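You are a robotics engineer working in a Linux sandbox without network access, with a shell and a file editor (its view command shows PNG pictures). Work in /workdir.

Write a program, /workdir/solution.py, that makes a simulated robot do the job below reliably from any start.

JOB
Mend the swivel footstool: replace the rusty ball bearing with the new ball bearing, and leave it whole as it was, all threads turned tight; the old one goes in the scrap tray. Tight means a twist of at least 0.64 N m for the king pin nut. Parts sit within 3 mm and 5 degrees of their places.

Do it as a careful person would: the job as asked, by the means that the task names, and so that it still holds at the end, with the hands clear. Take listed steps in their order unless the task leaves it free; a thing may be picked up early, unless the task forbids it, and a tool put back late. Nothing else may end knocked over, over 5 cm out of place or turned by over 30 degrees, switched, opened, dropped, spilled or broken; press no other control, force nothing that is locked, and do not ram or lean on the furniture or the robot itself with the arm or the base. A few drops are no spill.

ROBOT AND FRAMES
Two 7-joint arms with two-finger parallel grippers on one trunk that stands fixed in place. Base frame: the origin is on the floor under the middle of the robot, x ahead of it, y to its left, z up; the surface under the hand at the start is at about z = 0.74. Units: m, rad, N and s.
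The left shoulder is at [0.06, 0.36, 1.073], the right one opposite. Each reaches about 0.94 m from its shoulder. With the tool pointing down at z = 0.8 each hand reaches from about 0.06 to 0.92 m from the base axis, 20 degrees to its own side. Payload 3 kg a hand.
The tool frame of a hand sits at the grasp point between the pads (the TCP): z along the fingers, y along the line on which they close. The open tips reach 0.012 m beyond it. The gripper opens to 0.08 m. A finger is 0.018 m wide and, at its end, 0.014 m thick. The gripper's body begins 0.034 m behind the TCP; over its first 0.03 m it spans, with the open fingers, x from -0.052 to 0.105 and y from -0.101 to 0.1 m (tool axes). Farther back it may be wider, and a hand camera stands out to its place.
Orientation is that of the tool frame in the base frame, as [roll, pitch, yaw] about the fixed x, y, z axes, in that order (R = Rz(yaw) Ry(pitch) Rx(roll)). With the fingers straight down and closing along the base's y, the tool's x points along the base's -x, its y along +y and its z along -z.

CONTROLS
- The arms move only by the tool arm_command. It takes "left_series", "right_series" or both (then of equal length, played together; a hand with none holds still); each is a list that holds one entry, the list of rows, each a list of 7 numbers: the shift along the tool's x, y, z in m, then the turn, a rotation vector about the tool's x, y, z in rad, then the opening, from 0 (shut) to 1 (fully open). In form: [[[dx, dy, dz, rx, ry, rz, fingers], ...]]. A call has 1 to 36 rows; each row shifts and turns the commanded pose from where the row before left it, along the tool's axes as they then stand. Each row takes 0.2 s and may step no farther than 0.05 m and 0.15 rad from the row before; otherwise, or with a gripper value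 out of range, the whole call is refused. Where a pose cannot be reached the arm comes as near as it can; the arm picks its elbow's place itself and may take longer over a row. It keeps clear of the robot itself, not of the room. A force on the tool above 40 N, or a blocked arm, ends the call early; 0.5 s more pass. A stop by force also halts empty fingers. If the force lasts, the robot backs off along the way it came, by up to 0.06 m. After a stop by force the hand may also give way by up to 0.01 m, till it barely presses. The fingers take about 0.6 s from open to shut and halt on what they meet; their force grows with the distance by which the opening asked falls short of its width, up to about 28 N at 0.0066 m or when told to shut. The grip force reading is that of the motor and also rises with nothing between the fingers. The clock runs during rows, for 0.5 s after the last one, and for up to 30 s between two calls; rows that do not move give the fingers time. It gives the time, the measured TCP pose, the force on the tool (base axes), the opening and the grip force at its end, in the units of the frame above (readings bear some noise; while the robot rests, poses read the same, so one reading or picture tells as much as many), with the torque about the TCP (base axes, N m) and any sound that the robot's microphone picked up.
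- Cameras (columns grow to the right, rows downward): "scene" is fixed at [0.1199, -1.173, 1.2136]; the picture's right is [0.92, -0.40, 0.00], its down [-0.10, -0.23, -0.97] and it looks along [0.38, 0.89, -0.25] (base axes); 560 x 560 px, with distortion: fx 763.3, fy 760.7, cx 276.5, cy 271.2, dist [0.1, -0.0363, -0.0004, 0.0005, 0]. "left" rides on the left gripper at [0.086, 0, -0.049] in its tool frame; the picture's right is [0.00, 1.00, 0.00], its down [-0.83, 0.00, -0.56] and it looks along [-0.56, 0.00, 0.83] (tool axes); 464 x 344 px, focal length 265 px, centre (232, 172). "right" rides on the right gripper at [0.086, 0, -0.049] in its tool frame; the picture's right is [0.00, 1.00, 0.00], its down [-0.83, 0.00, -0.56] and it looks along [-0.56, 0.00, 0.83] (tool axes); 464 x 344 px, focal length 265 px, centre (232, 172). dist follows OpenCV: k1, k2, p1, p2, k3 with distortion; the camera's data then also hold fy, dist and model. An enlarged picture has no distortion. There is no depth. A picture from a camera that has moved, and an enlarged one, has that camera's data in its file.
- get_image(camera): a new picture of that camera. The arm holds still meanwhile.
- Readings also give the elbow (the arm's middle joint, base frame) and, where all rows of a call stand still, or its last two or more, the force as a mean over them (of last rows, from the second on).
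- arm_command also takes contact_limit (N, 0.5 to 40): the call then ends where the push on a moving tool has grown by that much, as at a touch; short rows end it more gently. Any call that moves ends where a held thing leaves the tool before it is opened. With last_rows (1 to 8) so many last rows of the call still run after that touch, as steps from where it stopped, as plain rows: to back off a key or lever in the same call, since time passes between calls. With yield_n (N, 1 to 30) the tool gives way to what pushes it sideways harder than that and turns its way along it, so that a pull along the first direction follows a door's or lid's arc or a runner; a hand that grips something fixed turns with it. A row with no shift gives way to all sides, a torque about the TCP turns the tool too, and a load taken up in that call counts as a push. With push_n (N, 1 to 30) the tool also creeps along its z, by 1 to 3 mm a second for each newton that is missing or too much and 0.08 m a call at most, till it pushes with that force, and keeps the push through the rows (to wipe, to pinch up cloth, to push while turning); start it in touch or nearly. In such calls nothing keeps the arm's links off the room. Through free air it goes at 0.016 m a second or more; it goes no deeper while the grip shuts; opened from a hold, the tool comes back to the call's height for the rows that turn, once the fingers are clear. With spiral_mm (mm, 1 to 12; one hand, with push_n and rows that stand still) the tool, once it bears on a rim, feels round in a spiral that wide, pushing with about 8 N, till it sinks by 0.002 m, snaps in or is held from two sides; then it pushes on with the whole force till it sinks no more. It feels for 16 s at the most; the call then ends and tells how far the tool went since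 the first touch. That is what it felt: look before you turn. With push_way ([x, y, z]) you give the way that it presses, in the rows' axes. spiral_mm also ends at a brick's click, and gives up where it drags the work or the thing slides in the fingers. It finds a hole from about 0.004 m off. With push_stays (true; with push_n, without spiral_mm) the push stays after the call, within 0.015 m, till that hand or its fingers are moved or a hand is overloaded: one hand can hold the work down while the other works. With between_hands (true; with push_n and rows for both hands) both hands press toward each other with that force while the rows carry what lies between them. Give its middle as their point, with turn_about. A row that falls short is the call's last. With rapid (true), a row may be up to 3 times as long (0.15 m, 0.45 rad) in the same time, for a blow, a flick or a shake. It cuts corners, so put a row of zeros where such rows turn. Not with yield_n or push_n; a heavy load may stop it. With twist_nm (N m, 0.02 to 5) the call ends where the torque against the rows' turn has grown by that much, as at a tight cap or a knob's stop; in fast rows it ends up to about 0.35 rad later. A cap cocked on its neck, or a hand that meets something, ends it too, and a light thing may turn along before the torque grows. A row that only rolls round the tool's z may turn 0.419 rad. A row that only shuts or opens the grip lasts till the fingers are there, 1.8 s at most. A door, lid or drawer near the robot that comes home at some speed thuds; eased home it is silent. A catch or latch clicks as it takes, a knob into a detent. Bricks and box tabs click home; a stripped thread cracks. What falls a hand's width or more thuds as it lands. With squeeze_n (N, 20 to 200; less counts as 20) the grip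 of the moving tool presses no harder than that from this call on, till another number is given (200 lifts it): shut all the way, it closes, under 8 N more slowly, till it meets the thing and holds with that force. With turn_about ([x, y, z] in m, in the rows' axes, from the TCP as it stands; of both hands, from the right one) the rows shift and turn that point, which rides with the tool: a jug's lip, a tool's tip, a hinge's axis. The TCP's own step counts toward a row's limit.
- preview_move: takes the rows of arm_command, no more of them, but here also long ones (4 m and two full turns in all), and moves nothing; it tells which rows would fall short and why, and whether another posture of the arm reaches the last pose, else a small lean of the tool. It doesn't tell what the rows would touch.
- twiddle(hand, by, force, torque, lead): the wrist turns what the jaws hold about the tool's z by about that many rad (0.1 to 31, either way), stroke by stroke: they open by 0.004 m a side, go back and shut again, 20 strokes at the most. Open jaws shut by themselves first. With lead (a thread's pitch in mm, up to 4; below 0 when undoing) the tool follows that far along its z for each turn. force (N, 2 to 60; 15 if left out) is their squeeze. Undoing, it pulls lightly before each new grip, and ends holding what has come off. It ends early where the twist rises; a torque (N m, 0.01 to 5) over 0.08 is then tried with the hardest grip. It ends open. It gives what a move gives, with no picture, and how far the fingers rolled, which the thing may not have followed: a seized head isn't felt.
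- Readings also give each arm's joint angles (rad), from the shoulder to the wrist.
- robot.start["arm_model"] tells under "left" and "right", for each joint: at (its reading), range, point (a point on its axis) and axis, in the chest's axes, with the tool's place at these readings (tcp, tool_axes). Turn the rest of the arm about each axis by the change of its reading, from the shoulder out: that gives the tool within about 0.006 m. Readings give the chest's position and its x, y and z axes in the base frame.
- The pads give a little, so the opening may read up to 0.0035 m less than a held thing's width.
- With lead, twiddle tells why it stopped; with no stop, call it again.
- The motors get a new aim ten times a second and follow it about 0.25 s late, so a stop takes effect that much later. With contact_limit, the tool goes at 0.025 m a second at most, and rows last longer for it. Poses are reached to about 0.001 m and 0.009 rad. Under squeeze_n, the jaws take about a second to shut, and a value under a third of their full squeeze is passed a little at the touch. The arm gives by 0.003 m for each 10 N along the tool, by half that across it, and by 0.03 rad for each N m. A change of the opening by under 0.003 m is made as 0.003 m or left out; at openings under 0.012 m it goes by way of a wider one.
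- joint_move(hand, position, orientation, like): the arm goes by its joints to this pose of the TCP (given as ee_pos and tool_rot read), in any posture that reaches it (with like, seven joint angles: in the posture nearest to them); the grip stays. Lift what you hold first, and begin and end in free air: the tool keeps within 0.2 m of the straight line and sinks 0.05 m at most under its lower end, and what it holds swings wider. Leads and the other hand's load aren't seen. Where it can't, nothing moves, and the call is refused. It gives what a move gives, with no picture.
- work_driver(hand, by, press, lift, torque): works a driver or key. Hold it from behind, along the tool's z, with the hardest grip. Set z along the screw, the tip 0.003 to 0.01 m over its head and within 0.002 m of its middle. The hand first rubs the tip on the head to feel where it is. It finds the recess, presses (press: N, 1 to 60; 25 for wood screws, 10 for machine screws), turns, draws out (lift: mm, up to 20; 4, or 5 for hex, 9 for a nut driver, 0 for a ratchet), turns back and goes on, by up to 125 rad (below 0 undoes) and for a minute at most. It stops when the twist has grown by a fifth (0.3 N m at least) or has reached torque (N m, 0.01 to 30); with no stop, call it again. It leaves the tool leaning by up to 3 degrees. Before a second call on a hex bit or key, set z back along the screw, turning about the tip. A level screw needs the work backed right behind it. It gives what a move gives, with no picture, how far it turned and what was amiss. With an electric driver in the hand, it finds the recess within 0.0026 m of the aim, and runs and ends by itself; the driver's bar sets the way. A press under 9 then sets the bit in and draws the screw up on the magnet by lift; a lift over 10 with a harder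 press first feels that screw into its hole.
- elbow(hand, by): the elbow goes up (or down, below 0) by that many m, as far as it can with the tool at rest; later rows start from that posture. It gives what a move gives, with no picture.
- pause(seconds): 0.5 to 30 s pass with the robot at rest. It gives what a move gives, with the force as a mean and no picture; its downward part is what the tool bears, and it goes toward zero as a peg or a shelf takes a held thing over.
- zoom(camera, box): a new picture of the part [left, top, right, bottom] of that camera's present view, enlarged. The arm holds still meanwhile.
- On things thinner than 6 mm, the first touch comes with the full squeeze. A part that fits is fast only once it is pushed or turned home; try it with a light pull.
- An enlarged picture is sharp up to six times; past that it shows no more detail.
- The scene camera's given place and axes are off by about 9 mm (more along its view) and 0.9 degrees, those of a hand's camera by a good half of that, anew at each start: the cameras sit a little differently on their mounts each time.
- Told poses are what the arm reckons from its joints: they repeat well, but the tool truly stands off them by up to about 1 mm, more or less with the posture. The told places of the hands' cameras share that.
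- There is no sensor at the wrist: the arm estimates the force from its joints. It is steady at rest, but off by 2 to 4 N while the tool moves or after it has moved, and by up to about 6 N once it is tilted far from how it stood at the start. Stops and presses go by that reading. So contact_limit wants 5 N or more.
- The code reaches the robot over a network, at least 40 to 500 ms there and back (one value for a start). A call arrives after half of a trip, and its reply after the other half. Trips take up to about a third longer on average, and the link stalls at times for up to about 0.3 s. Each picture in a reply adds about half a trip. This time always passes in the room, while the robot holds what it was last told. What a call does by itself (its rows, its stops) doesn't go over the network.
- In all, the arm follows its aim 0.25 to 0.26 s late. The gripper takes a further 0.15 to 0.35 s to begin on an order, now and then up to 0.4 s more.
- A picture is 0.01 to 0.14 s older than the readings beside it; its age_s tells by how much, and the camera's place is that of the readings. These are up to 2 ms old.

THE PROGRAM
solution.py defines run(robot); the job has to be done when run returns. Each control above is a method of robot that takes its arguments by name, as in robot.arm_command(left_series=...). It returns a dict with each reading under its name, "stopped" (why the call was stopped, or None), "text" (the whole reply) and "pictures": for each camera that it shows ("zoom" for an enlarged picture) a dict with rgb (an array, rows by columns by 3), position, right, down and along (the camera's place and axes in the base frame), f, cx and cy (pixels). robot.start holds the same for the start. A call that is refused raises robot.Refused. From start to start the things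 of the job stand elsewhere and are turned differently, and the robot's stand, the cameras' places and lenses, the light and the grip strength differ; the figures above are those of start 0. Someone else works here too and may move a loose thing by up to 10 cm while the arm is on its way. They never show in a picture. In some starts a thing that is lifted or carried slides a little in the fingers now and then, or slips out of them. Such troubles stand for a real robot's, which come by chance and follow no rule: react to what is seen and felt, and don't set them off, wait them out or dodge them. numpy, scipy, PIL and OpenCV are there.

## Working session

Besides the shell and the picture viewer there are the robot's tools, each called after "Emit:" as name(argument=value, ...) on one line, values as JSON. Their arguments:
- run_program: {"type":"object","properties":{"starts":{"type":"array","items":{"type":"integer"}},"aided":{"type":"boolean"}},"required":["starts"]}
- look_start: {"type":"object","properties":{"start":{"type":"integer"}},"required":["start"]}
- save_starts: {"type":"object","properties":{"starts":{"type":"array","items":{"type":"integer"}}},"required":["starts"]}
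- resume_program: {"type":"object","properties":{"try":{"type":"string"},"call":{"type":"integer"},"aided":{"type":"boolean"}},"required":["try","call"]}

Start 0 reads:
time: 0.0
left_ee_pos: [0.5417, 0.371, 1.0695]
left_tool_rot: [-3.142, 0.0, -3.14]
left_contact_force: [0.0, 0.0, 0.0]
left_ft_torque: [0.0, 0.0, 0.0]
left_gripper_width: 0.0799
left_grip_force: 0.0
left_joint angles: [-0.028, -0.192, 0.003, 2.292, 0.002, 1.04, -0.021]
left_elbow: [0.081, 0.3599, 1.3991]
right_ee_pos: [0.5115, -0.1331, 1.0907]
right_tool_rot: [-3.142, 0.0, 3.14]
right_contact_force: [0.0, 0.0, 0.0]
right_ft_torque: [0.0, 0.0, 0.0]
right_gripper_width: 0.0799
right_grip_force: 0.1
right_joint angles: [0.36, -0.141, 0.101, 2.18, 0.016, 1.101, 0.456]
right_elbow: [0.091, -0.3391, 1.3969]
chest position: [0.0, -0.0, 1.073]
chest axes: [[1.0, 0.0, 0.0], [0.0, 1.0, 0.0], [0.0, 0.0, 1.0]]
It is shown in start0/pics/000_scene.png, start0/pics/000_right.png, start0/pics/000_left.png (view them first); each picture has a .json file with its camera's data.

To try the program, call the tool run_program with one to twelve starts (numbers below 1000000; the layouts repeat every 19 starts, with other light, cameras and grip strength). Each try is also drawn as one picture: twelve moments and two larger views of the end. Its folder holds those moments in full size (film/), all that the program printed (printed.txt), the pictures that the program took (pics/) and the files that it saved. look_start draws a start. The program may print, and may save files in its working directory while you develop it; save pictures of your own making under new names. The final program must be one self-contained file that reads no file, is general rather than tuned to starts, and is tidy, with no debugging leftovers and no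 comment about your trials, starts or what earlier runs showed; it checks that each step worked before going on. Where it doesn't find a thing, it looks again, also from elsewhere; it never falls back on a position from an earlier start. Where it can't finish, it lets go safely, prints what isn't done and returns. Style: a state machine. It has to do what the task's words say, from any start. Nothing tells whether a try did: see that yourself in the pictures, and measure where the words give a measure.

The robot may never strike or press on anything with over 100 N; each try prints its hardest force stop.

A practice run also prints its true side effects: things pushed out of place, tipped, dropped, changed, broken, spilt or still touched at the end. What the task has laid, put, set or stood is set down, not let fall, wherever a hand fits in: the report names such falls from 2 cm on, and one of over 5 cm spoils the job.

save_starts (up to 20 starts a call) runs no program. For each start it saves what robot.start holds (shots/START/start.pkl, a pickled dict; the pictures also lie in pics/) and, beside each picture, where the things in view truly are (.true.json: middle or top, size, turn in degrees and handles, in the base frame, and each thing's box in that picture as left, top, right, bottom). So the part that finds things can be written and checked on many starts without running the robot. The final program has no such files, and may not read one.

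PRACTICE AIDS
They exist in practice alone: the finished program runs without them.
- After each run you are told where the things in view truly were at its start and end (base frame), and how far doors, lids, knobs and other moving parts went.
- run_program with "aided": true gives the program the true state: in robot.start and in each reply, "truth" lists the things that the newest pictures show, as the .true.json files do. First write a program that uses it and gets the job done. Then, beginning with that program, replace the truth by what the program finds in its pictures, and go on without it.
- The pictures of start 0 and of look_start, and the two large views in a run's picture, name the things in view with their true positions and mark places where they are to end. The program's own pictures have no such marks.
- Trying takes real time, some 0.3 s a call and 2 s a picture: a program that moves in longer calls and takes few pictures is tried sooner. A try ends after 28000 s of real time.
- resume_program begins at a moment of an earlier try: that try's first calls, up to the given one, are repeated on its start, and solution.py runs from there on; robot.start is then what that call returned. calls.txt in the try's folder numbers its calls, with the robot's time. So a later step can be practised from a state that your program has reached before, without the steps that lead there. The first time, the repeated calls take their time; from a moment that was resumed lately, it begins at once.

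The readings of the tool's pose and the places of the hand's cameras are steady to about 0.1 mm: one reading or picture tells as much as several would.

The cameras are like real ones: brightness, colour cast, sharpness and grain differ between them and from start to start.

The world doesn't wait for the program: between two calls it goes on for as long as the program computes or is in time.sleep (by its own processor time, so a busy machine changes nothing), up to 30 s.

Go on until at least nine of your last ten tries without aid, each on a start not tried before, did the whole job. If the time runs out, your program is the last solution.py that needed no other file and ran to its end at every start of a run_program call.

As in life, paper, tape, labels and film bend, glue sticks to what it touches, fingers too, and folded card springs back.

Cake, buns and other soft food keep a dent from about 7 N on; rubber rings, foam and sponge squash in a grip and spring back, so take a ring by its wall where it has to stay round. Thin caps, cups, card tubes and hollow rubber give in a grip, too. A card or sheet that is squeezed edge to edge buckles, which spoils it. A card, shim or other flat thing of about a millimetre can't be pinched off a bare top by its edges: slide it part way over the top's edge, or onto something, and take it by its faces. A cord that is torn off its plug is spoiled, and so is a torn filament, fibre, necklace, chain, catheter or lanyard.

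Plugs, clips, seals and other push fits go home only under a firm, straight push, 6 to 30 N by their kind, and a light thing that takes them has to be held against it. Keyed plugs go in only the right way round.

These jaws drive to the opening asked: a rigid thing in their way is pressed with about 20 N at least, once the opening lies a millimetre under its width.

```bash
cd /workdir; ls -laR . | head -50; nproc; free -g; python3 --version
```

```text
.:
total 16
drwxr-xr-x  4 agent agent 4096 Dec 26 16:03 .
drwxr-xr-x 22 root  root  4096 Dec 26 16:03 ..
drwxr-xr-x  2 agent agent 4096 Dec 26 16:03 pics
drwxr-xr-x  3 agent agent 4096 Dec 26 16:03 start0

./pics:
total 8
drwxr-xr-x 2 agent agent 4096 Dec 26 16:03 .
drwxr-xr-x 4 agent agent 4096 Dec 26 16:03 ..

./start0:
total 12
drwxr-xr-x 3 agent agent 4096 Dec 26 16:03 .
drwxr-xr-x 4 agent agent 4096 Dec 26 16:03 ..
drwxr-xr-x 2 agent agent 4096 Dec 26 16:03 pics

./start0/pics:
total 860
drwxr-xr-x 2 agent agent   4096 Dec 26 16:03 .
drwxr-xr-x 3 agent agent   4096 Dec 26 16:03 ..
-rw-r--r-- 1 agent agent    194 Jan  1  1970 000_left.json
-rw-r--r-- 1 agent agent 215964 Jan  1  1970 000_left.png
-rw-r--r-- 1 agent agent    196 Jan  1  1970 000_right.json
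-rw-r--r-- 1 agent agent 221173 Jan  1  1970 000_right.png
-rw-r--r-- 1 agent agent    272 Jan  1  1970 000_scene.json
-rw-r--r-- 1 agent agent 418262 Jan  1  1970 000_scene.png
2
               total        used        free      shared  buff/cache   available
Mem:               3           0           3           0           0           3
Swap:              0           0           0
Python 3.13.15
```

View /workdir/start0/pics/000_scene.png

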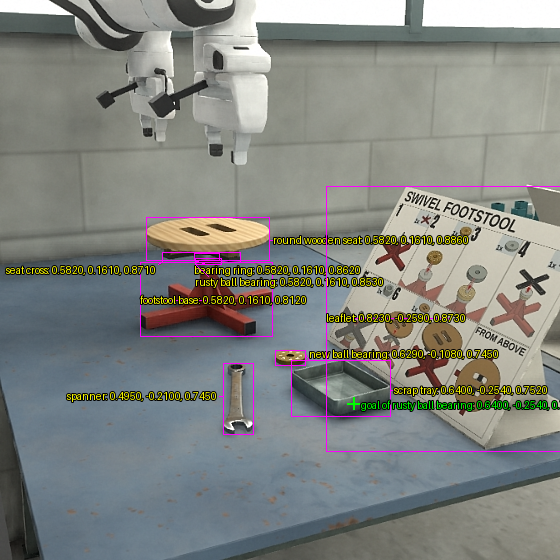

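View /workdir/start0/pics/000_right.png

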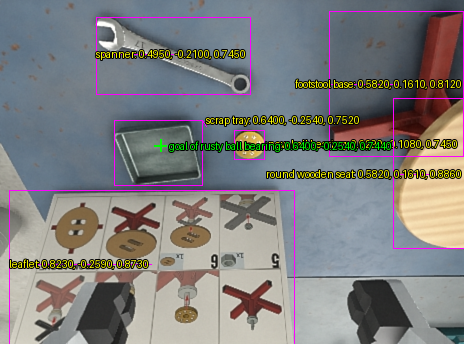

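View /workdir/start0/pics/000_left.png

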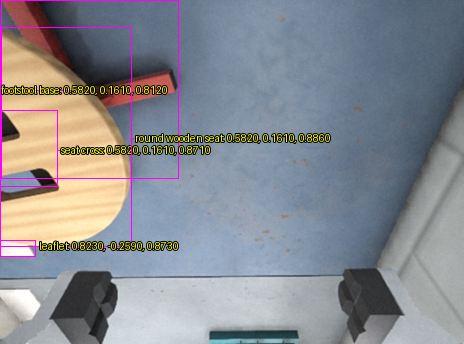

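Emit:
save_starts(starts=[0,1,2,3,4,5,6,7,8,9,10,11,12,13,14,15,16,17,18])

```text
shots/0: start.pkl, pics/000_scene.true.json, pics/000_right.true.json, pics/000_left.true.json
shots/1: start.pkl, pics/000_scene.true.json, pics/000_right.true.json, pics/000_left.true.json
shots/2: start.pkl, pics/000_scene.true.json, pics/000_right.true.json, pics/000_left.true.json
shots/3: start.pkl, pics/000_scene.true.json, pics/000_right.true.json, pics/000_left.true.json
shots/4: start.pkl, pics/000_scene.true.json, pics/000_right.true.json, pics/000_left.true.json
shots/5: start.pkl, pics/000_scene.true.json, pics/000_right.true.json, pics/000_left.true.json
shots/6: start.pkl, pics/000_scene.true.json, pics/000_right.true.json, pics/000_left.true.json
shots/7: start.pkl, pics/000_scene.true.json, pics/000_right.true.json, pics/000_left.true.json
shots/8: start.pkl, pics/000_scene.true.json, pics/000_right.true.json, pics/000_left.true.json
shots/9: start.pkl, pics/000_scene.true.json, pics/000_right.true.json, pics/000_left.true.json
shots/10: start.pkl, pics/000_scene.true.json, pics/000_right.true.json, pics/000_left.true.json
shots/11: start.pkl, pics/000_scene.true.json, pics/000_right.true.json, pics/000_left.true.json
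shots/12: start.pkl, pics/000_scene.true.json, pics/000_right.true.json, pics/000_left.true.json
shots/13: start.pkl, pics/000_scene.true.json, pics/000_right.true.json, pics/000_left.true.json
shots/14: start.pkl, pics/000_scene.true.json, pics/000_right.true.json, pics/000_left.true.json
shots/15: start.pkl, pics/000_scene.true.json, pics/000_right.true.json, pics/000_left.true.json
shots/16: start.pkl, pics/000_scene.true.json, pics/000_right.true.json, pics/000_left.true.json
shots/17: start.pkl, pics/000_scene.true.json, pics/000_right.true.json, pics/000_left.true.json
shots/18: start.pkl, pics/000_scene.true.json, pics/000_right.true.json, pics/000_left.true.json
```

```bash
cd /workdir; cat start0/pics/*.json; echo; ls shots shots/0 shots/0/pics; cat shots/0/pics/*scene.true.json; python3 -c "
import pickle
d=pickle.load(open('shots/0/start.pkl','rb'))
for k,v in d.items():
    if k=='pictures':
        for c,p in v.items(): print(c,{a:(b.shape if a=='rgb' else b) for a,b in p.items()})
    else: print(k,v)
"; pip list 2>/dev/null
```

```text
{"position": [0.4573, 0.3721, 1.1185], "right": [-0.0019, 1.0, 0.0002], "down": [0.8262, 0.0014, 0.5634], "along": [0.5634, 0.0013, -0.8262], "f": 264.6, "cx": 232.0, "cy": 172.0, "age_s": 0.03}{"position": [0.425, -0.1324, 1.1389], "right": [0.0024, 1.0, 0.0012], "down": [0.8258, -0.0026, 0.5639], "along": [0.5639, -0.0003, -0.8258], "f": 264.6, "cx": 232.0, "cy": 172.0, "age_s": 0.038}{"position": [0.1199, -1.173, 1.2136], "right": [0.9184, -0.3956, 0.0], "down": [-0.0973, -0.226, -0.9693], "along": [0.3835, 0.8902, -0.246], "f": 763.3, "cx": 276.5, "cy": 271.2, "fy": 760.7, "dist": [0.1, -0.0363, -0.0004, 0.0005, 0], "model": "radial", "age_s": 0.043}
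shots:
0
1
10
11
12
13
14
15
16
17
18
2
3
4
5
6
7
8
9

shots/0:
pics
start.pkl

shots/0/pics:
000_left.json
000_left.png
000_left.true.json
000_right.json
000_right.png
000_right.true.json
000_scene.json
000_scene.png
000_scene.true.json
{"time_s": 0.0, "things": [{"name": "footstool base", "centre": [0.582, 0.161, 0.812], "size": [0.28, 0.28, 0.145], "yaw": -78.0, "tilt": 0, "foot_top_z": [0.74, 0.884], "box": [140, 262, 272, 336]}, {"name": "new ball bearing", "centre": [0.629, -0.108, 0.745], "size": [0.05, 0.05, 0.01], "yaw": -116.0, "tilt": 0, "foot_top_z": [0.74, 0.75], "box": [275, 350, 305, 365]}, {"name": "bearing ring", "centre": [0.582, 0.161, 0.862], "size": [0.056, 0.056, 0.009], "yaw": -78.0, "tilt": 0, "foot_top_z": [0.858, 0.867], "box": [194, 253, 219, 260]}, {"name": "seat cross", "centre": [0.582, 0.161, 0.871], "size": [0.18, 0.18, 0.008], "yaw": -78.0, "tilt": 0, "foot_top_z": [0.867, 0.875], "box": [162, 252, 240, 262]}, {"name": "round wooden seat", "centre": [0.582, 0.161, 0.886], "size": [0.23, 0.23, 0.046], "yaw": -78.0, "tilt": 0, "foot_top_z": [0.863, 0.909], "box": [146, 217, 269, 260]}, {"name": "rusty ball bearing", "centre": [0.582, 0.161, 0.853], "size": [0.05, 0.05, 0.01], "yaw": -78.0, "tilt": 0, "foot_top_z": [0.848, 0.858], "box": [195, 258, 221, 264]}, {"name": "swivel scrap", "top": [0.64, -0.254, 0.744], "size": [0.114, 0.094], "yaw": -83.0}, {"name": "spanner", "centre": [0.495, -0.21, 0.745], "size": [0.215, 0.039, 0.011], "yaw": -111.0, "tilt": 1, "foot_top_z": [0.738, 0.752], "handles": [[0.494, -0.211, 0.745]], "box": [223, 363, 253, 434]}, {"name": "scrap tray", "centre": [0.64, -0.254, 0.752], "size": [0.12, 0.1, 0.025], "yaw": -83.0, "tilt": 0, "foot_top_z": [0.74, 0.765], "box": [291, 360, 390, 416]}, {"name": "leaflet", "centre":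 [0.823, -0.259, 0.873], "size": [0.42, 0.193, 0.265], "yaw": -89.0, "tilt": 0, "foot_top_z": [0.74, 1.005], "box": [326, 186, 571, 451]}]}stopped None
text time: 0.0
left_ee_pos: [0.5417, 0.371, 1.0695]
left_tool_rot: [-3.142, 0.0, -3.14]
left_contact_force: [0.0, 0.0, 0.0]
left_ft_torque: [0.0, 0.0, 0.0]
left_gripper_width: 0.0799
left_grip_force: 0.0
left_joint angles: [-0.028, -0.192, 0.003, 2.292, 0.002, 1.04, -0.021]
left_elbow: [0.081, 0.3599, 1.3991]
right_ee_pos: [0.5115, -0.1331, 1.0907]
right_tool_rot: [-3.142, 0.0, 3.14]
right_contact_force: [0.0, 0.0, 0.0]
right_ft_torque: [0.0, 0.0, 0.0]
right_gripper_width: 0.0799
right_grip_force: 0.1
right_joint angles: [0.36, -0.141, 0.101, 2.18, 0.016, 1.101, 0.456]
right_elbow: [0.091, -0.3391, 1.3969]
chest position: [0.0, -0.0, 1.073]
chest axes: [[1.0, 0.0, 0.0], [0.0, 1.0, 0.0], [0.0, 0.0, 1.0]]
time 0.0
left_ee_pos [0.5417, 0.371, 1.0695]
left_tool_rot [-3.142, 0.0, -3.14]
left_contact_force [0.0, 0.0, 0.0]
left_ft_torque [0.0, 0.0, 0.0]
left_gripper_width 0.0799
left_grip_force 0.0
left_joint angles [-0.028, -0.192, 0.003, 2.292, 0.002, 1.04, -0.021]
left_elbow [0.081, 0.3599, 1.3991]
right_ee_pos [0.5115, -0.1331, 1.0907]
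right_tool_rot [-3.142, 0.0, 3.14]
right_contact_force [0.0, 0.0, 0.0]
right_ft_torque [0.0, 0.0, 0.0]
right_gripper_width 0.0799
right_grip_force 0.1
right_joint angles [0.36, -0.141, 0.101, 2.18, 0.016, 1.101, 0.456]
right_elbow [0.091, -0.3391, 1.3969]
chest position [0.0, -0.0, 1.073]
chest axes [[1.0, 0.0, 0.0], [0.0, 1.0, 0.0], [0.0, 0.0, 1.0]]
scene {'position': array([ 0.1199, -1.173 ,  1.2136]), 'right': array([ 0.9184, -0.3956,  0.    ]), 'down': array([-0.0973, -0.226 , -0.9693]), 'along': array([ 0.3835,  0.8902, -0.246 ]), 'f': 763.3, 'cx': 276.5, 'cy': 271.2, 'fy': 760.7, 'dist': array([ 0.1   , -0.0363, -0.0004,  0.0005,  0.    ]), 'model': 'radial', 'age_s': 0.043, 'rgb': (560, 560, 3)}
right {'position': array([ 0.425 , -0.1324,  1.1389]), 'right': array([0.0024, 1.    , 0.0012]), 'down': array([ 0.8258, -0.0026,  0.5639]), 'along': array([ 5.639e-01, -3.000e-04, -8.258e-01]), 'f': 264.6, 'cx': 232.0, 'cy': 172.0, 'age_s': 0.038, 'rgb': (344, 464, 3)}
left {'position': array([0.4573, 0.3721, 1.1185]), 'right': array([-1.9e-03,  1.0e+00,  2.0e-04]), 'down': array([0.8262, 0.0014, 0.5634]), 'along': array([ 0.5634,  0.0013, -0.8262]), 'f': 264.6, 'cx': 232.0, 'cy': 172.0, 'age_s': 0.03, 'rgb': (344, 464, 3)}
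arm_model {'left': {'at': [-0.02723, -0.19234, 0.00384, 2.29232, 0.00175, 1.04109, -0.02182], 'range': [[-2.86234, 2.86234], [-1.72788, 1.72788], [-2.86234, 2.86234], [0.10472, 3.03687], [-2.86234, 2.86234], [-0.57596, 3.12414], [-3.64774, 2.07694]], 'point': [[0.06, 0.36, 0.0], [0.06, 0.36, 0.0], [-0.0004, 0.3584, 0.3102], [0.0806, 0.3602, 0.3259], [0.4536, 0.3691, 0.2033], [0.4536, 0.3691, 0.2033], [0.5416, 0.3712, 0.0963]], 'axis': [[0.0, 0.0, -1.0], [-0.0273, 0.9996, 0.0], [0.1911, 0.0052, -0.9816], [-0.0235, 0.9997, 0.0007], [-0.863, -0.0207, 0.5049], [-0.0243, 0.9997, -0.0007], [-0.0006, 0.0007, 1.0]], 'slides': [False, False, False, False, False, False, False], 'tcp': [0.5417, 0.3711, -0.0037], 'tool_axes': [[-1.0, -0.0026, -0.0006], [-0.0026, 1.0, -0.0007], [0.0006, -0.0007, -1.0]]}, 'right': {'at': [0.35989, -0.14172, 0.10175, 2.18044, 0.01623, 1.1013, 0.45466], 'range': [[-2.86234, 2.86234], [-1.72788, 1.72788], [-2.86234, 2.86234], [0.10472, 3.03687], [-2.86234, 2.86234], [-0.57596, 3.12414], [-3.64774, 2.07694]], 'point': [[0.06, -0.36, 0.0], [0.06, -0.36, 0.0], [0.0182, -0.3757, 0.3128], [0.0913, -0.3393, 0.3244], [0.4323, -0.1717, 0.2246], [0.4323, -0.1717, 0.2246], [0.5114, -0.1331, 0.1177]], 'axis': [[0.0, 0.0, 1.0], [-0.3521, 0.9359, 0.0], [-0.1322, -0.0497, 0.99], [-0.4444, 0.8957, -0.0143], [0.8021, 0.3907, -0.4517], [-0.4379, 0.899, 0.0001], [0.0007, 0.0005, -1.0]], 'slides': [False, False, False, False, False, False, False], 'tcp': [0.5115, -0.1331, 0.0177], 'tool_axes': [[-1.0, 0.0015, -0.0007], [0.0015, 1.0, 0.0005], [0.0007, 0.0005, -1.0]]}}
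```

```bash
cd /workdir; python3 -c "
import json,glob,pickle
for s in range(19):
    T={}
    for c in ['scene','left','right']:
        for t in json.load(open(f'shots/{s}/pics/000_{c}.true.json'))['things']:
            T[t['name']]=t
    d=pickle.load(open(f'shots/{s}/start.pkl','rb'))
    print('START',s,'L',d['left_ee_pos'],d['left_tool_rot'],'R',d['right_ee_pos'],d['right_tool_rot'],'chest',d['chest position'],'cam',d['pictures']['scene']['position'],d['pictures']['scene']['rgb'].shape,d['pictures']['left']['f'],d['pictures']['right']['f'])
    for n,t in T.items():
        print('   ',n,t.get('centre',t.get('top')),t['size'],t['yaw'],t.get('tilt'),t.get('foot_top_z'))
"
python3 -c "
from PIL import Image
import pickle
W=Image.new('RGB',(560*4,560*5))
for s in range(19):
    d=pickle.load(open(f'/workdir/shots/{s}/start.pkl','rb'))
    W.paste(Image.fromarray(d['pictures']['scene']['rgb']),(560*(s%4),560*(s//4)))
W.crop((0,0,2240,1680)).save('/tmp/a.png');W.crop((0,1680,2240,2800)).save('/tmp/b.png')
"
```

```text
START 0 L [0.5417, 0.371, 1.0695] [-3.142, 0.0, -3.14] R [0.5115, -0.1331, 1.0907] [-3.142, 0.0, 3.14] chest [0.0, -0.0, 1.073] cam [ 0.1199 -1.173   1.2136] (560, 560, 3) 264.6 264.6
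    footstool base [0.582, 0.161, 0.812] [0.28, 0.28, 0.145] -78.0 0 [0.74, 0.884]
    new ball bearing [0.629, -0.108, 0.745] [0.05, 0.05, 0.01] -116.0 0 [0.74, 0.75]
    bearing ring [0.582, 0.161, 0.862] [0.056, 0.056, 0.009] -78.0 0 [0.858, 0.867]
    seat cross [0.582, 0.161, 0.871] [0.18, 0.18, 0.008] -78.0 0 [0.867, 0.875]
    round wooden seat [0.582, 0.161, 0.886] [0.23, 0.23, 0.046] -78.0 0 [0.863, 0.909]
    rusty ball bearing [0.582, 0.161, 0.853] [0.05, 0.05, 0.01] -78.0 0 [0.848, 0.858]
    swivel scrap [0.64, -0.254, 0.744] [0.114, 0.094] -83.0 None None
    spanner [0.495, -0.21, 0.745] [0.215, 0.039, 0.011] -111.0 1 [0.738, 0.752]
    scrap tray [0.64, -0.254, 0.752] [0.12, 0.1, 0.025] -83.0 0 [0.74, 0.765]
    leaflet [0.823, -0.259, 0.873] [0.42, 0.193, 0.265] -89.0 0 [0.74, 1.005]
START 1 L [0.5183, 0.4178, 1.0731] [-3.141, 0.0, 3.142] R [0.5265, -0.0259, 1.1125] [3.142, 0.0, 3.141] chest [-0.0, 0.0, 1.073] cam [ 0.1405 -0.6356  1.0881] (560, 560, 3) 264.6 264.6
    footstool base [0.572, 0.247, 0.812] [0.28, 0.28, 0.145] 5.0 0 [0.74, 0.884]
    new ball bearing [0.743, 0.01, 0.745] [0.05, 0.05, 0.01] -92.0 0 [0.74, 0.75]
    bearing ring [0.572, 0.247, 0.862] [0.056, 0.056, 0.009] 5.0 0 [0.858, 0.867]
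    seat cross [0.572, 0.247, 0.871] [0.18, 0.18, 0.008] 5.0 0 [0.867, 0.875]
    round wooden seat [0.572, 0.247, 0.886] [0.23, 0.23, 0.046] 5.0 0 [0.863, 0.909]
    king pin nut [0.572, 0.247, 0.88] [0.017, 0.02, 0.008] 5.0 0 [0.876, 0.884]
    rusty ball bearing [0.572, 0.247, 0.853] [0.05, 0.05, 0.01] 5.0 0 [0.848, 0.858]
    swivel scrap [0.715, -0.127, 0.744] [0.114, 0.094] -86.0 None None
    spanner [0.587, -0.032, 0.745] [0.215, 0.039, 0.011] -85.0 1 [0.738, 0.752]
    scrap tray [0.715, -0.127, 0.752] [0.12, 0.1, 0.025] -86.0 0 [0.74, 0.765]
START 2 L [0.5015, 0.2338, 1.0886] [3.141, 0.002, 3.141] R [0.6677, -0.1637, 1.0626] [-3.142, 0.0, 3.142] chest [-0.0001, 0.0, 1.073] cam [-0.0708  0.0063  1.5134] (560, 560, 3) 264.6 264.6
    footstool base [0.785, 0.167, 0.812] [0.28, 0.28, 0.145] -19.0 0 [0.74, 0.884]
    new ball bearing [0.701, -0.126, 0.745] [0.05, 0.05, 0.01] -69.0 0 [0.74, 0.75]
    seat cross [0.785, 0.167, 0.871] [0.18, 0.18, 0.008] -19.0 0 [0.867, 0.875]
    round wooden seat [0.785, 0.167, 0.886] [0.23, 0.23, 0.046] -19.0 0 [0.863, 0.909]
    swivel scrap [0.677, -0.242, 0.744] [0.114, 0.094] -90.0 None None
    scrap tray [0.677, -0.242, 0.752] [0.12, 0.1, 0.025] -90.0 0 [0.74, 0.765]
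    spanner [0.556, -0.2, 0.745] [0.215, 0.039, 0.011] -75.0 1 [0.738, 0.752]
    leaflet [0.897, -0.273, 0.873] [0.42, 0.193, 0.265] -91.0 0 [0.74, 1.005]
START 3 L [0.3817, 0.3991, 1.1639] [-3.141, 0.0, 3.141] R [0.5724, -0.0654, 1.1526] [-3.141, 0.0, -3.141] chest [-0.0, -0.0001, 1.073] cam [-0.0756  0.0128  1.5064] (560, 560, 3) 264.6 264.6
    footstool base [0.606, 0.281, 0.812] [0.28, 0.28, 0.145] -8.0 0 [0.74, 0.884]
    new ball bearing [0.717, 0.013, 0.745] [0.05, 0.05, 0.01] -103.0 0 [0.74, 0.75]
    seat cross [0.606, 0.281, 0.871] [0.18, 0.18, 0.008] -8.0 0 [0.867, 0.875]
    round wooden seat [0.606, 0.281, 0.886] [0.23, 0.23, 0.046] -8.0 0 [0.863, 0.909]
    swivel scrap [0.711, -0.14, 0.744] [0.114, 0.094] -92.0 None None
    spanner [0.587, -0.025, 0.745] [0.215, 0.039, 0.011] -109.0 1 [0.738, 0.752]
    scrap tray [0.711, -0.14, 0.752] [0.12, 0.1, 0.025] -92.0 0 [0.74, 0.765]
START 4 L [0.4702, 0.2593, 1.094] [-3.141, 0.0, -3.14] R [0.5524, -0.1564, 1.0866] [3.141, 0.0, 3.141] chest [-0.0001, 0.0001, 1.0728] cam [-0.0727  0.0025  1.5097] (560, 560, 3) 264.6 264.6
    footstool base [0.677, 0.19, 0.812] [0.28, 0.28, 0.145] -85.0 0 [0.74, 0.884]
    new ball bearing [0.762, -0.062, 0.745] [0.05, 0.05, 0.01] -79.0 0 [0.74, 0.75]
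    seat cross [0.677, 0.19, 0.871] [0.18, 0.18, 0.008] -85.0 0 [0.867, 0.875]
    round wooden seat [0.677, 0.19, 0.886] [0.23, 0.23, 0.046] -85.0 0 [0.863, 0.909]
    king pin nut [0.677, 0.19, 0.88] [0.017, 0.02, 0.008] -85.0 0 [0.876, 0.884]
    swivel scrap [0.794, -0.293, 0.744] [0.114, 0.094] -103.0 None None
    spanner [0.609, -0.216, 0.745] [0.215, 0.039, 0.011] -56.0 1 [0.738, 0.752]
    scrap tray [0.794, -0.293, 0.752] [0.12, 0.1, 0.025] -103.0 0 [0.74, 0.765]
START 5 L [0.4584, 0.3206, 1.1035] [-3.142, 0.0, 3.141] R [0.5194, -0.0158, 1.1019] [3.141, 0.0, -3.141] chest [0.0, 0.0001, 1.073] cam [ 0.1091 -0.9561  1.2089] (560, 560, 3) 264.6 264.6
    footstool base [0.77, 0.299, 0.812] [0.28, 0.28, 0.145] -82.0 0 [0.74, 0.884]
    new ball bearing [0.767, -0.019, 0.745] [0.05, 0.05, 0.01] -123.0 0 [0.74, 0.75]
    bearing ring [0.77, 0.299, 0.862] [0.056, 0.056, 0.009] -82.0 0 [0.858, 0.867]
    seat cross [0.77, 0.299, 0.871] [0.18, 0.18, 0.008] -82.0 0 [0.867, 0.875]
    round wooden seat [0.77, 0.299, 0.886] [0.23, 0.23, 0.046] -82.0 0 [0.863, 0.909]
    rusty ball bearing [0.77, 0.299, 0.853] [0.05, 0.05, 0.01] -82.0 0 [0.848, 0.858]
    swivel scrap [0.769, -0.163, 0.744] [0.114, 0.094] -115.0 None None
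    spanner [0.618, -0.084, 0.745] [0.215, 0.039, 0.011] -79.0 1 [0.738, 0.752]
START 6 L [0.4219, 0.3811, 1.0875] [-3.142, -0.002, 3.141] R [0.6217, 0.0146, 1.084] [3.141, 0.0, -3.142] chest [0.0001, 0.0001, 1.073] cam [-0.0793  0.0247  1.5047] (560, 560, 3) 264.6 264.6
    footstool base [0.579, 0.332, 0.812] [0.28, 0.28, 0.145] -44.0 0 [0.74, 0.884]
    new ball bearing [0.632, 0.056, 0.745] [0.05, 0.05, 0.01] -81.0 0 [0.74, 0.75]
    seat cross [0.579, 0.332, 0.871] [0.18, 0.18, 0.008] -44.0 0 [0.867, 0.875]
    round wooden seat [0.579, 0.332, 0.886] [0.23, 0.23, 0.046] -44.0 0 [0.863, 0.909]
    swivel scrap [0.64, -0.137, 0.744] [0.114, 0.094] -97.0 None None
    spanner [0.51, -0.007, 0.745] [0.215, 0.039, 0.011] -79.0 1 [0.738, 0.752]
    leaflet [0.837, -0.138, 0.873] [0.42, 0.193, 0.265] -95.0 0 [0.74, 1.005]
    scrap tray [0.64, -0.137, 0.752] [0.12, 0.1, 0.025] -97.0 0 [0.74, 0.765]
START 7 L [0.5052, 0.307, 1.0653] [3.141, 0.0, -3.142] R [0.5146, -0.1793, 1.1213] [3.142, 0.0, -3.14] chest [-0.0002, 0.0001, 1.073] cam [-0.0682 -0.006   1.5187] (560, 560, 3) 264.6 264.6
    footstool base [0.585, 0.172, 0.812] [0.28, 0.28, 0.145] -20.0 0 [0.74, 0.884]
    new ball bearing [0.69, -0.076, 0.745] [0.05, 0.05, 0.01] -119.0 0 [0.74, 0.75]
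    seat cross [0.585, 0.172, 0.871] [0.18, 0.18, 0.008] -20.0 0 [0.867, 0.875]
    round wooden seat [0.585, 0.172, 0.886] [0.23, 0.23, 0.046] -20.0 0 [0.863, 0.909]
    swivel scrap [0.692, -0.275, 0.744] [0.114, 0.094] -99.0 None None
    spanner [0.578, -0.211, 0.745] [0.215, 0.039, 0.011] -86.0 1 [0.738, 0.752]
    scrap tray [0.692, -0.275, 0.752] [0.12, 0.1, 0.025] -99.0 0 [0.74, 0.765]
START 8 L [0.4637, 0.3075, 1.0777] [-3.142, 0.0, 3.141] R [0.483, -0.0442, 1.1689] [-3.141, 0.0, -3.141] chest [-0.0001, -0.0, 1.0731] cam [ 0.2163 -0.4085  1.6765] (560, 560, 3) 264.6 264.6
    footstool base [0.589, 0.23, 0.812] [0.28, 0.28, 0.145] -43.0 0 [0.74, 0.884]
    new ball bearing [0.599, -0.097, 0.745] [0.05, 0.05, 0.01] -106.0 0 [0.74, 0.75]
    seat cross [0.589, 0.23, 0.871] [0.18, 0.18, 0.008] -43.0 0 [0.867, 0.875]
    round wooden seat [0.589, 0.23, 0.886] [0.23, 0.23, 0.046] -43.0 0 [0.863, 0.909]
    king pin nut [0.589, 0.23, 0.88] [0.017, 0.02, 0.008] -43.0 0 [0.876, 0.884]
    swivel scrap [0.645, -0.206, 0.744] [0.114, 0.094] -90.0 None None
    spanner [0.507, -0.103, 0.745] [0.215, 0.039, 0.011] -81.0 1 [0.738, 0.752]
START 9 L [0.4303, 0.4721, 1.0733] [-3.141, 0.0, -3.141] R [0.5645, -0.0346, 1.1605] [-3.141, 0.0, 3.142] chest [-0.0, -0.0002, 1.0731] cam [-0.0677  0.0086  1.52  ] (560, 560, 3) 264.6 264.6
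    footstool base [0.682, 0.331, 0.812] [0.28, 0.28, 0.145] -91.0 0 [0.74, 0.884]
    new ball bearing [0.793, 0.135, 0.745] [0.05, 0.05, 0.01] -85.0 0 [0.74, 0.75]
    seat cross [0.682, 0.331, 0.871] [0.18, 0.18, 0.008] -91.0 0 [0.867, 0.875]
    round wooden seat [0.682, 0.331, 0.886] [0.23, 0.23, 0.046] -91.0 0 [0.863, 0.909]
    swivel scrap [0.737, -0.062, 0.744] [0.114, 0.094] -93.0 None None
    spanner [0.613, -0.03, 0.745] [0.215, 0.039, 0.011] -82.0 1 [0.738, 0.752]
    scrap tray [0.737, -0.062, 0.752] [0.12, 0.1, 0.025] -93.0 0 [0.74, 0.765]
START 10 L [0.4057, 0.5002, 1.1185] [3.141, 0.0, 3.142] R [0.5773, -0.0325, 1.0657] [-3.141, -0.002, 3.142] chest [0.0001, 0.0001, 1.0729] cam [-0.0758  0.0224  1.5091] (560, 560, 3) 264.6 264.6
    footstool base [0.641, 0.352, 0.812] [0.28, 0.28, 0.145] -121.0 0 [0.74, 0.884]
    new ball bearing [0.699, 0.08, 0.745] [0.05, 0.05, 0.01] -105.0 0 [0.74, 0.75]
    seat cross [0.641, 0.352, 0.871] [0.18, 0.18, 0.008] -121.0 0 [0.867, 0.875]
    round wooden seat [0.641, 0.352, 0.886] [0.23, 0.23, 0.046] -121.0 0 [0.863, 0.909]
    king pin nut [0.641, 0.352, 0.88] [0.017, 0.02, 0.008] -121.0 0 [0.876, 0.884]
    swivel scrap [0.755, -0.107, 0.744] [0.114, 0.094] -104.0 None None
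    spanner [0.579, 0.014, 0.745] [0.215, 0.039, 0.011] -117.0 1 [0.738, 0.752]
    scrap tray [0.755, -0.107, 0.752] [0.12, 0.1, 0.025] -104.0 0 [0.74, 0.765]
START 11 L [0.5142, 0.4056, 1.0883] [-3.141, 0.0, -3.142] R [0.5309, -0.1108, 1.0984] [3.141, -0.002, 3.14] chest [-0.0001, -0.0, 1.0731] cam [-0.06   -1.4256  1.3181] (560, 560, 3) 264.6 264.6
    footstool base [0.684, 0.239, 0.812] [0.28, 0.28, 0.145] -82.0 0 [0.74, 0.884]
    new ball bearing [0.624, -0.063, 0.745] [0.05, 0.05, 0.01] -105.0 0 [0.74, 0.75]
    bearing ring [0.684, 0.239, 0.862] [0.056, 0.056, 0.009] -82.0 0 [0.858, 0.867]
    seat cross [0.684, 0.239, 0.871] [0.18, 0.18, 0.008] -82.0 0 [0.867, 0.875]
    round wooden seat [0.684, 0.239, 0.886] [0.23, 0.23, 0.046] -82.0 0 [0.863, 0.909]
    king pin nut [0.684, 0.239, 0.88] [0.017, 0.02, 0.008] -82.0 0 [0.876, 0.884]
    rusty ball bearing [0.684, 0.239, 0.853] [0.05, 0.05, 0.01] -82.0 0 [0.848, 0.858]
    swivel scrap [0.708, -0.272, 0.744] [0.114, 0.094] -91.0 None None
    spanner [0.497, -0.076, 0.745] [0.215, 0.039, 0.011] -66.0 1 [0.738, 0.752]
    scrap tray [0.708, -0.272, 0.752] [0.12, 0.1, 0.025] -91.0 0 [0.74, 0.765]
START 12 L [0.3627, 0.3871, 1.1428] [-3.14, -0.002, -3.14] R [0.5247, 0.016, 1.0835] [-3.141, 0.0, 3.141] chest [0.0001, 0.0001, 1.0729] cam [-0.0655  0.019   1.5296] (560, 560, 3) 264.6 264.6
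    footstool base [0.683, 0.345, 0.812] [0.28, 0.28, 0.145] -93.0 0 [0.74, 0.884]
    new ball bearing [0.755, 0.024, 0.745] [0.05, 0.05, 0.01] -76.0 0 [0.74, 0.75]
    seat cross [0.683, 0.345, 0.871] [0.18, 0.18, 0.008] -93.0 0 [0.867, 0.875]
    round wooden seat [0.683, 0.345, 0.886] [0.23, 0.23, 0.046] -93.0 0 [0.863, 0.909]
    swivel scrap [0.737, -0.114, 0.744] [0.114, 0.094] -110.0 None None
    spanner [0.59, 0.031, 0.745] [0.215, 0.039, 0.011] -106.0 1 [0.738, 0.752]
    scrap tray [0.737, -0.114, 0.752] [0.12, 0.1, 0.025] -110.0 0 [0.74, 0.765]
START 13 L [0.5659, 0.3838, 1.0989] [-3.14, -0.002, -3.138] R [0.662, -0.0222, 1.0909] [-3.141, 0.0, 3.141] chest [-0.0, 0.0, 1.0729] cam [ 0.3157 -0.2437  1.817 ] (560, 560, 3) 264.6 264.6
    footstool base [0.584, 0.256, 0.812] [0.28, 0.28, 0.145] -39.0 0 [0.74, 0.884]
    new ball bearing [0.701, -0.005, 0.745] [0.05, 0.05, 0.01] -67.0 0 [0.74, 0.75]
    bearing ring [0.584, 0.256, 0.862] [0.056, 0.056, 0.009] -39.0 0 [0.858, 0.867]
    seat cross [0.584, 0.256, 0.871] [0.18, 0.18, 0.008] -39.0 0 [0.867, 0.875]
    round wooden seat [0.584, 0.256, 0.886] [0.23, 0.23, 0.046] -39.0 0 [0.863, 0.909]
    swivel scrap [0.661, -0.246, 0.744] [0.114, 0.094] -98.0 None None
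    leaflet [0.874, -0.224, 0.873] [0.42, 0.193, 0.265] -92.0 0 [0.74, 1.005]
    scrap tray [0.661, -0.246, 0.752] [0.12, 0.1, 0.025] -98.0 0 [0.74, 0.765]
START 14 L [0.6019, 0.3153, 1.0888] [3.141, -0.002, -3.14] R [0.6285, -0.1916, 1.0767] [-3.142, 0.0, 3.141] chest [0.0002, 0.0, 1.073] cam [-0.0721  0.0017  1.5106] (560, 560, 3) 264.6 264.6
    footstool base [0.684, 0.153, 0.812] [0.28, 0.28, 0.145] -62.0 0 [0.74, 0.884]
    new ball bearing [0.613, -0.14, 0.745] [0.05, 0.05, 0.01] -52.0 0 [0.74, 0.75]
    seat cross [0.684, 0.153, 0.871] [0.18, 0.18, 0.008] -62.0 0 [0.867, 0.875]
    round wooden seat [0.684, 0.153, 0.886] [0.23, 0.23, 0.046] -62.0 0 [0.863, 0.909]
    swivel scrap [0.692, -0.266, 0.744] [0.114, 0.094] -106.0 None None
    scrap tray [0.692, -0.266, 0.752] [0.12, 0.1, 0.025] -106.0 0 [0.74, 0.765]
    spanner [0.528, -0.183, 0.745] [0.215, 0.039, 0.011] -88.0 1 [0.738, 0.752]
    leaflet [0.896, -0.272, 0.873] [0.42, 0.193, 0.265] -82.0 0 [0.74, 1.005]
START 15 L [0.4915, 0.3452, 1.066] [-3.141, 0.0, -3.14] R [0.5373, -0.0976, 1.1526] [-3.141, 0.0, -3.14] chest [-0.0001, -0.0, 1.0731] cam [0.4734 0.6959 1.5081] (560, 560, 3) 264.6 264.6
    footstool base [0.797, 0.282, 0.812] [0.28, 0.28, 0.145] 12.0 0 [0.74, 0.884]
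    new ball bearing [0.764, 0.039, 0.745] [0.05, 0.05, 0.01] -112.0 0 [0.74, 0.75]
    seat cross [0.797, 0.282, 0.871] [0.18, 0.18, 0.008] 12.0 0 [0.867, 0.875]
    round wooden seat [0.797, 0.282, 0.886] [0.23, 0.23, 0.046] 12.0 0 [0.863, 0.909]
    king pin nut [0.797, 0.282, 0.88] [0.017, 0.02, 0.008] 12.0 0 [0.876, 0.884]
    swivel scrap [0.74, -0.116, 0.744] [0.114, 0.094] -108.0 None None
    spanner [0.626, -0.05, 0.745] [0.215, 0.039, 0.011] -94.0 1 [0.738, 0.752]
START 16 L [0.3956, 0.4628, 1.0671] [3.14, 0.001, 3.14] R [0.4847, -0.0309, 1.0884] [-3.142, 0.0, 3.14] chest [-0.0, 0.0, 1.0729] cam [-0.0724  0.0142  1.512 ] (560, 560, 3) 264.6 264.6
    footstool base [0.634, 0.318, 0.812] [0.28, 0.28, 0.145] -50.0 0 [0.74, 0.884]
    new ball bearing [0.7, 0.045, 0.745] [0.05, 0.05, 0.01] -82.0 0 [0.74, 0.75]
    seat cross [0.634, 0.318, 0.871] [0.18, 0.18, 0.008] -50.0 0 [0.867, 0.875]
    round wooden seat [0.634, 0.318, 0.886] [0.23, 0.23, 0.046] -50.0 0 [0.863, 0.909]
    swivel scrap [0.707, -0.099, 0.744] [0.114, 0.094] -91.0 None None
    spanner [0.551, -0.016, 0.745] [0.215, 0.039, 0.011] -60.0 1 [0.738, 0.752]
    scrap tray [0.707, -0.099, 0.752] [0.12, 0.1, 0.025] -91.0 0 [0.74, 0.765]
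START 17 L [0.4633, 0.5162, 1.069] [-3.141, 0.0, -3.141] R [0.4842, 0.033, 1.1158] [3.141, 0.0, 3.14] chest [-0.0, -0.0, 1.073] cam [-0.0835  0.0326  1.5026] (560, 560, 3) 264.6 264.6
    footstool base [0.719, 0.366, 0.812] [0.28, 0.28, 0.145] -68.0 0 [0.74, 0.884]
    new ball bearing [0.792, 0.119, 0.745] [0.05, 0.05, 0.01] -115.0 0 [0.74, 0.75]
    seat cross [0.719, 0.366, 0.871] [0.18, 0.18, 0.008] -68.0 0 [0.867, 0.875]
    round wooden seat [0.719, 0.366, 0.886] [0.23, 0.23, 0.046] -68.0 0 [0.863, 0.909]
    swivel scrap [0.726, -0.06, 0.744] [0.114, 0.094] -87.0 None None
    spanner [0.602, 0.021, 0.745] [0.215, 0.039, 0.011] -102.0 1 [0.738, 0.752]
START 18 L [0.4305, 0.2833, 1.0967] [3.141, 0.0, 3.138] R [0.4079, -0.0464, 1.0953] [-3.142, 0.002, -3.14] chest [0.0, -0.0001, 1.073] cam [ 0.3574 -0.3888  1.6396] (560, 560, 3) 264.6 264.6
    footstool base [0.799, 0.236, 0.812] [0.28, 0.28, 0.145] -6.0 0 [0.74, 0.884]
    new ball bearing [0.75, -0.055, 0.745] [0.05, 0.05, 0.01] -107.0 0 [0.74, 0.75]
    seat cross [0.799, 0.236, 0.871] [0.18, 0.18, 0.008] -6.0 0 [0.867, 0.875]
    round wooden seat [0.799, 0.236, 0.886] [0.23, 0.23, 0.046] -6.0 0 [0.863, 0.909]
    king pin nut [0.799, 0.236, 0.88] [0.017, 0.02, 0.008] -6.0 0 [0.876, 0.884]
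    swivel scrap [0.756, -0.232, 0.744] [0.114, 0.094] -105.0 None None
    spanner [0.618, -0.192, 0.745] [0.215, 0.039, 0.011] -83.0 1 [0.738, 0.752]
```

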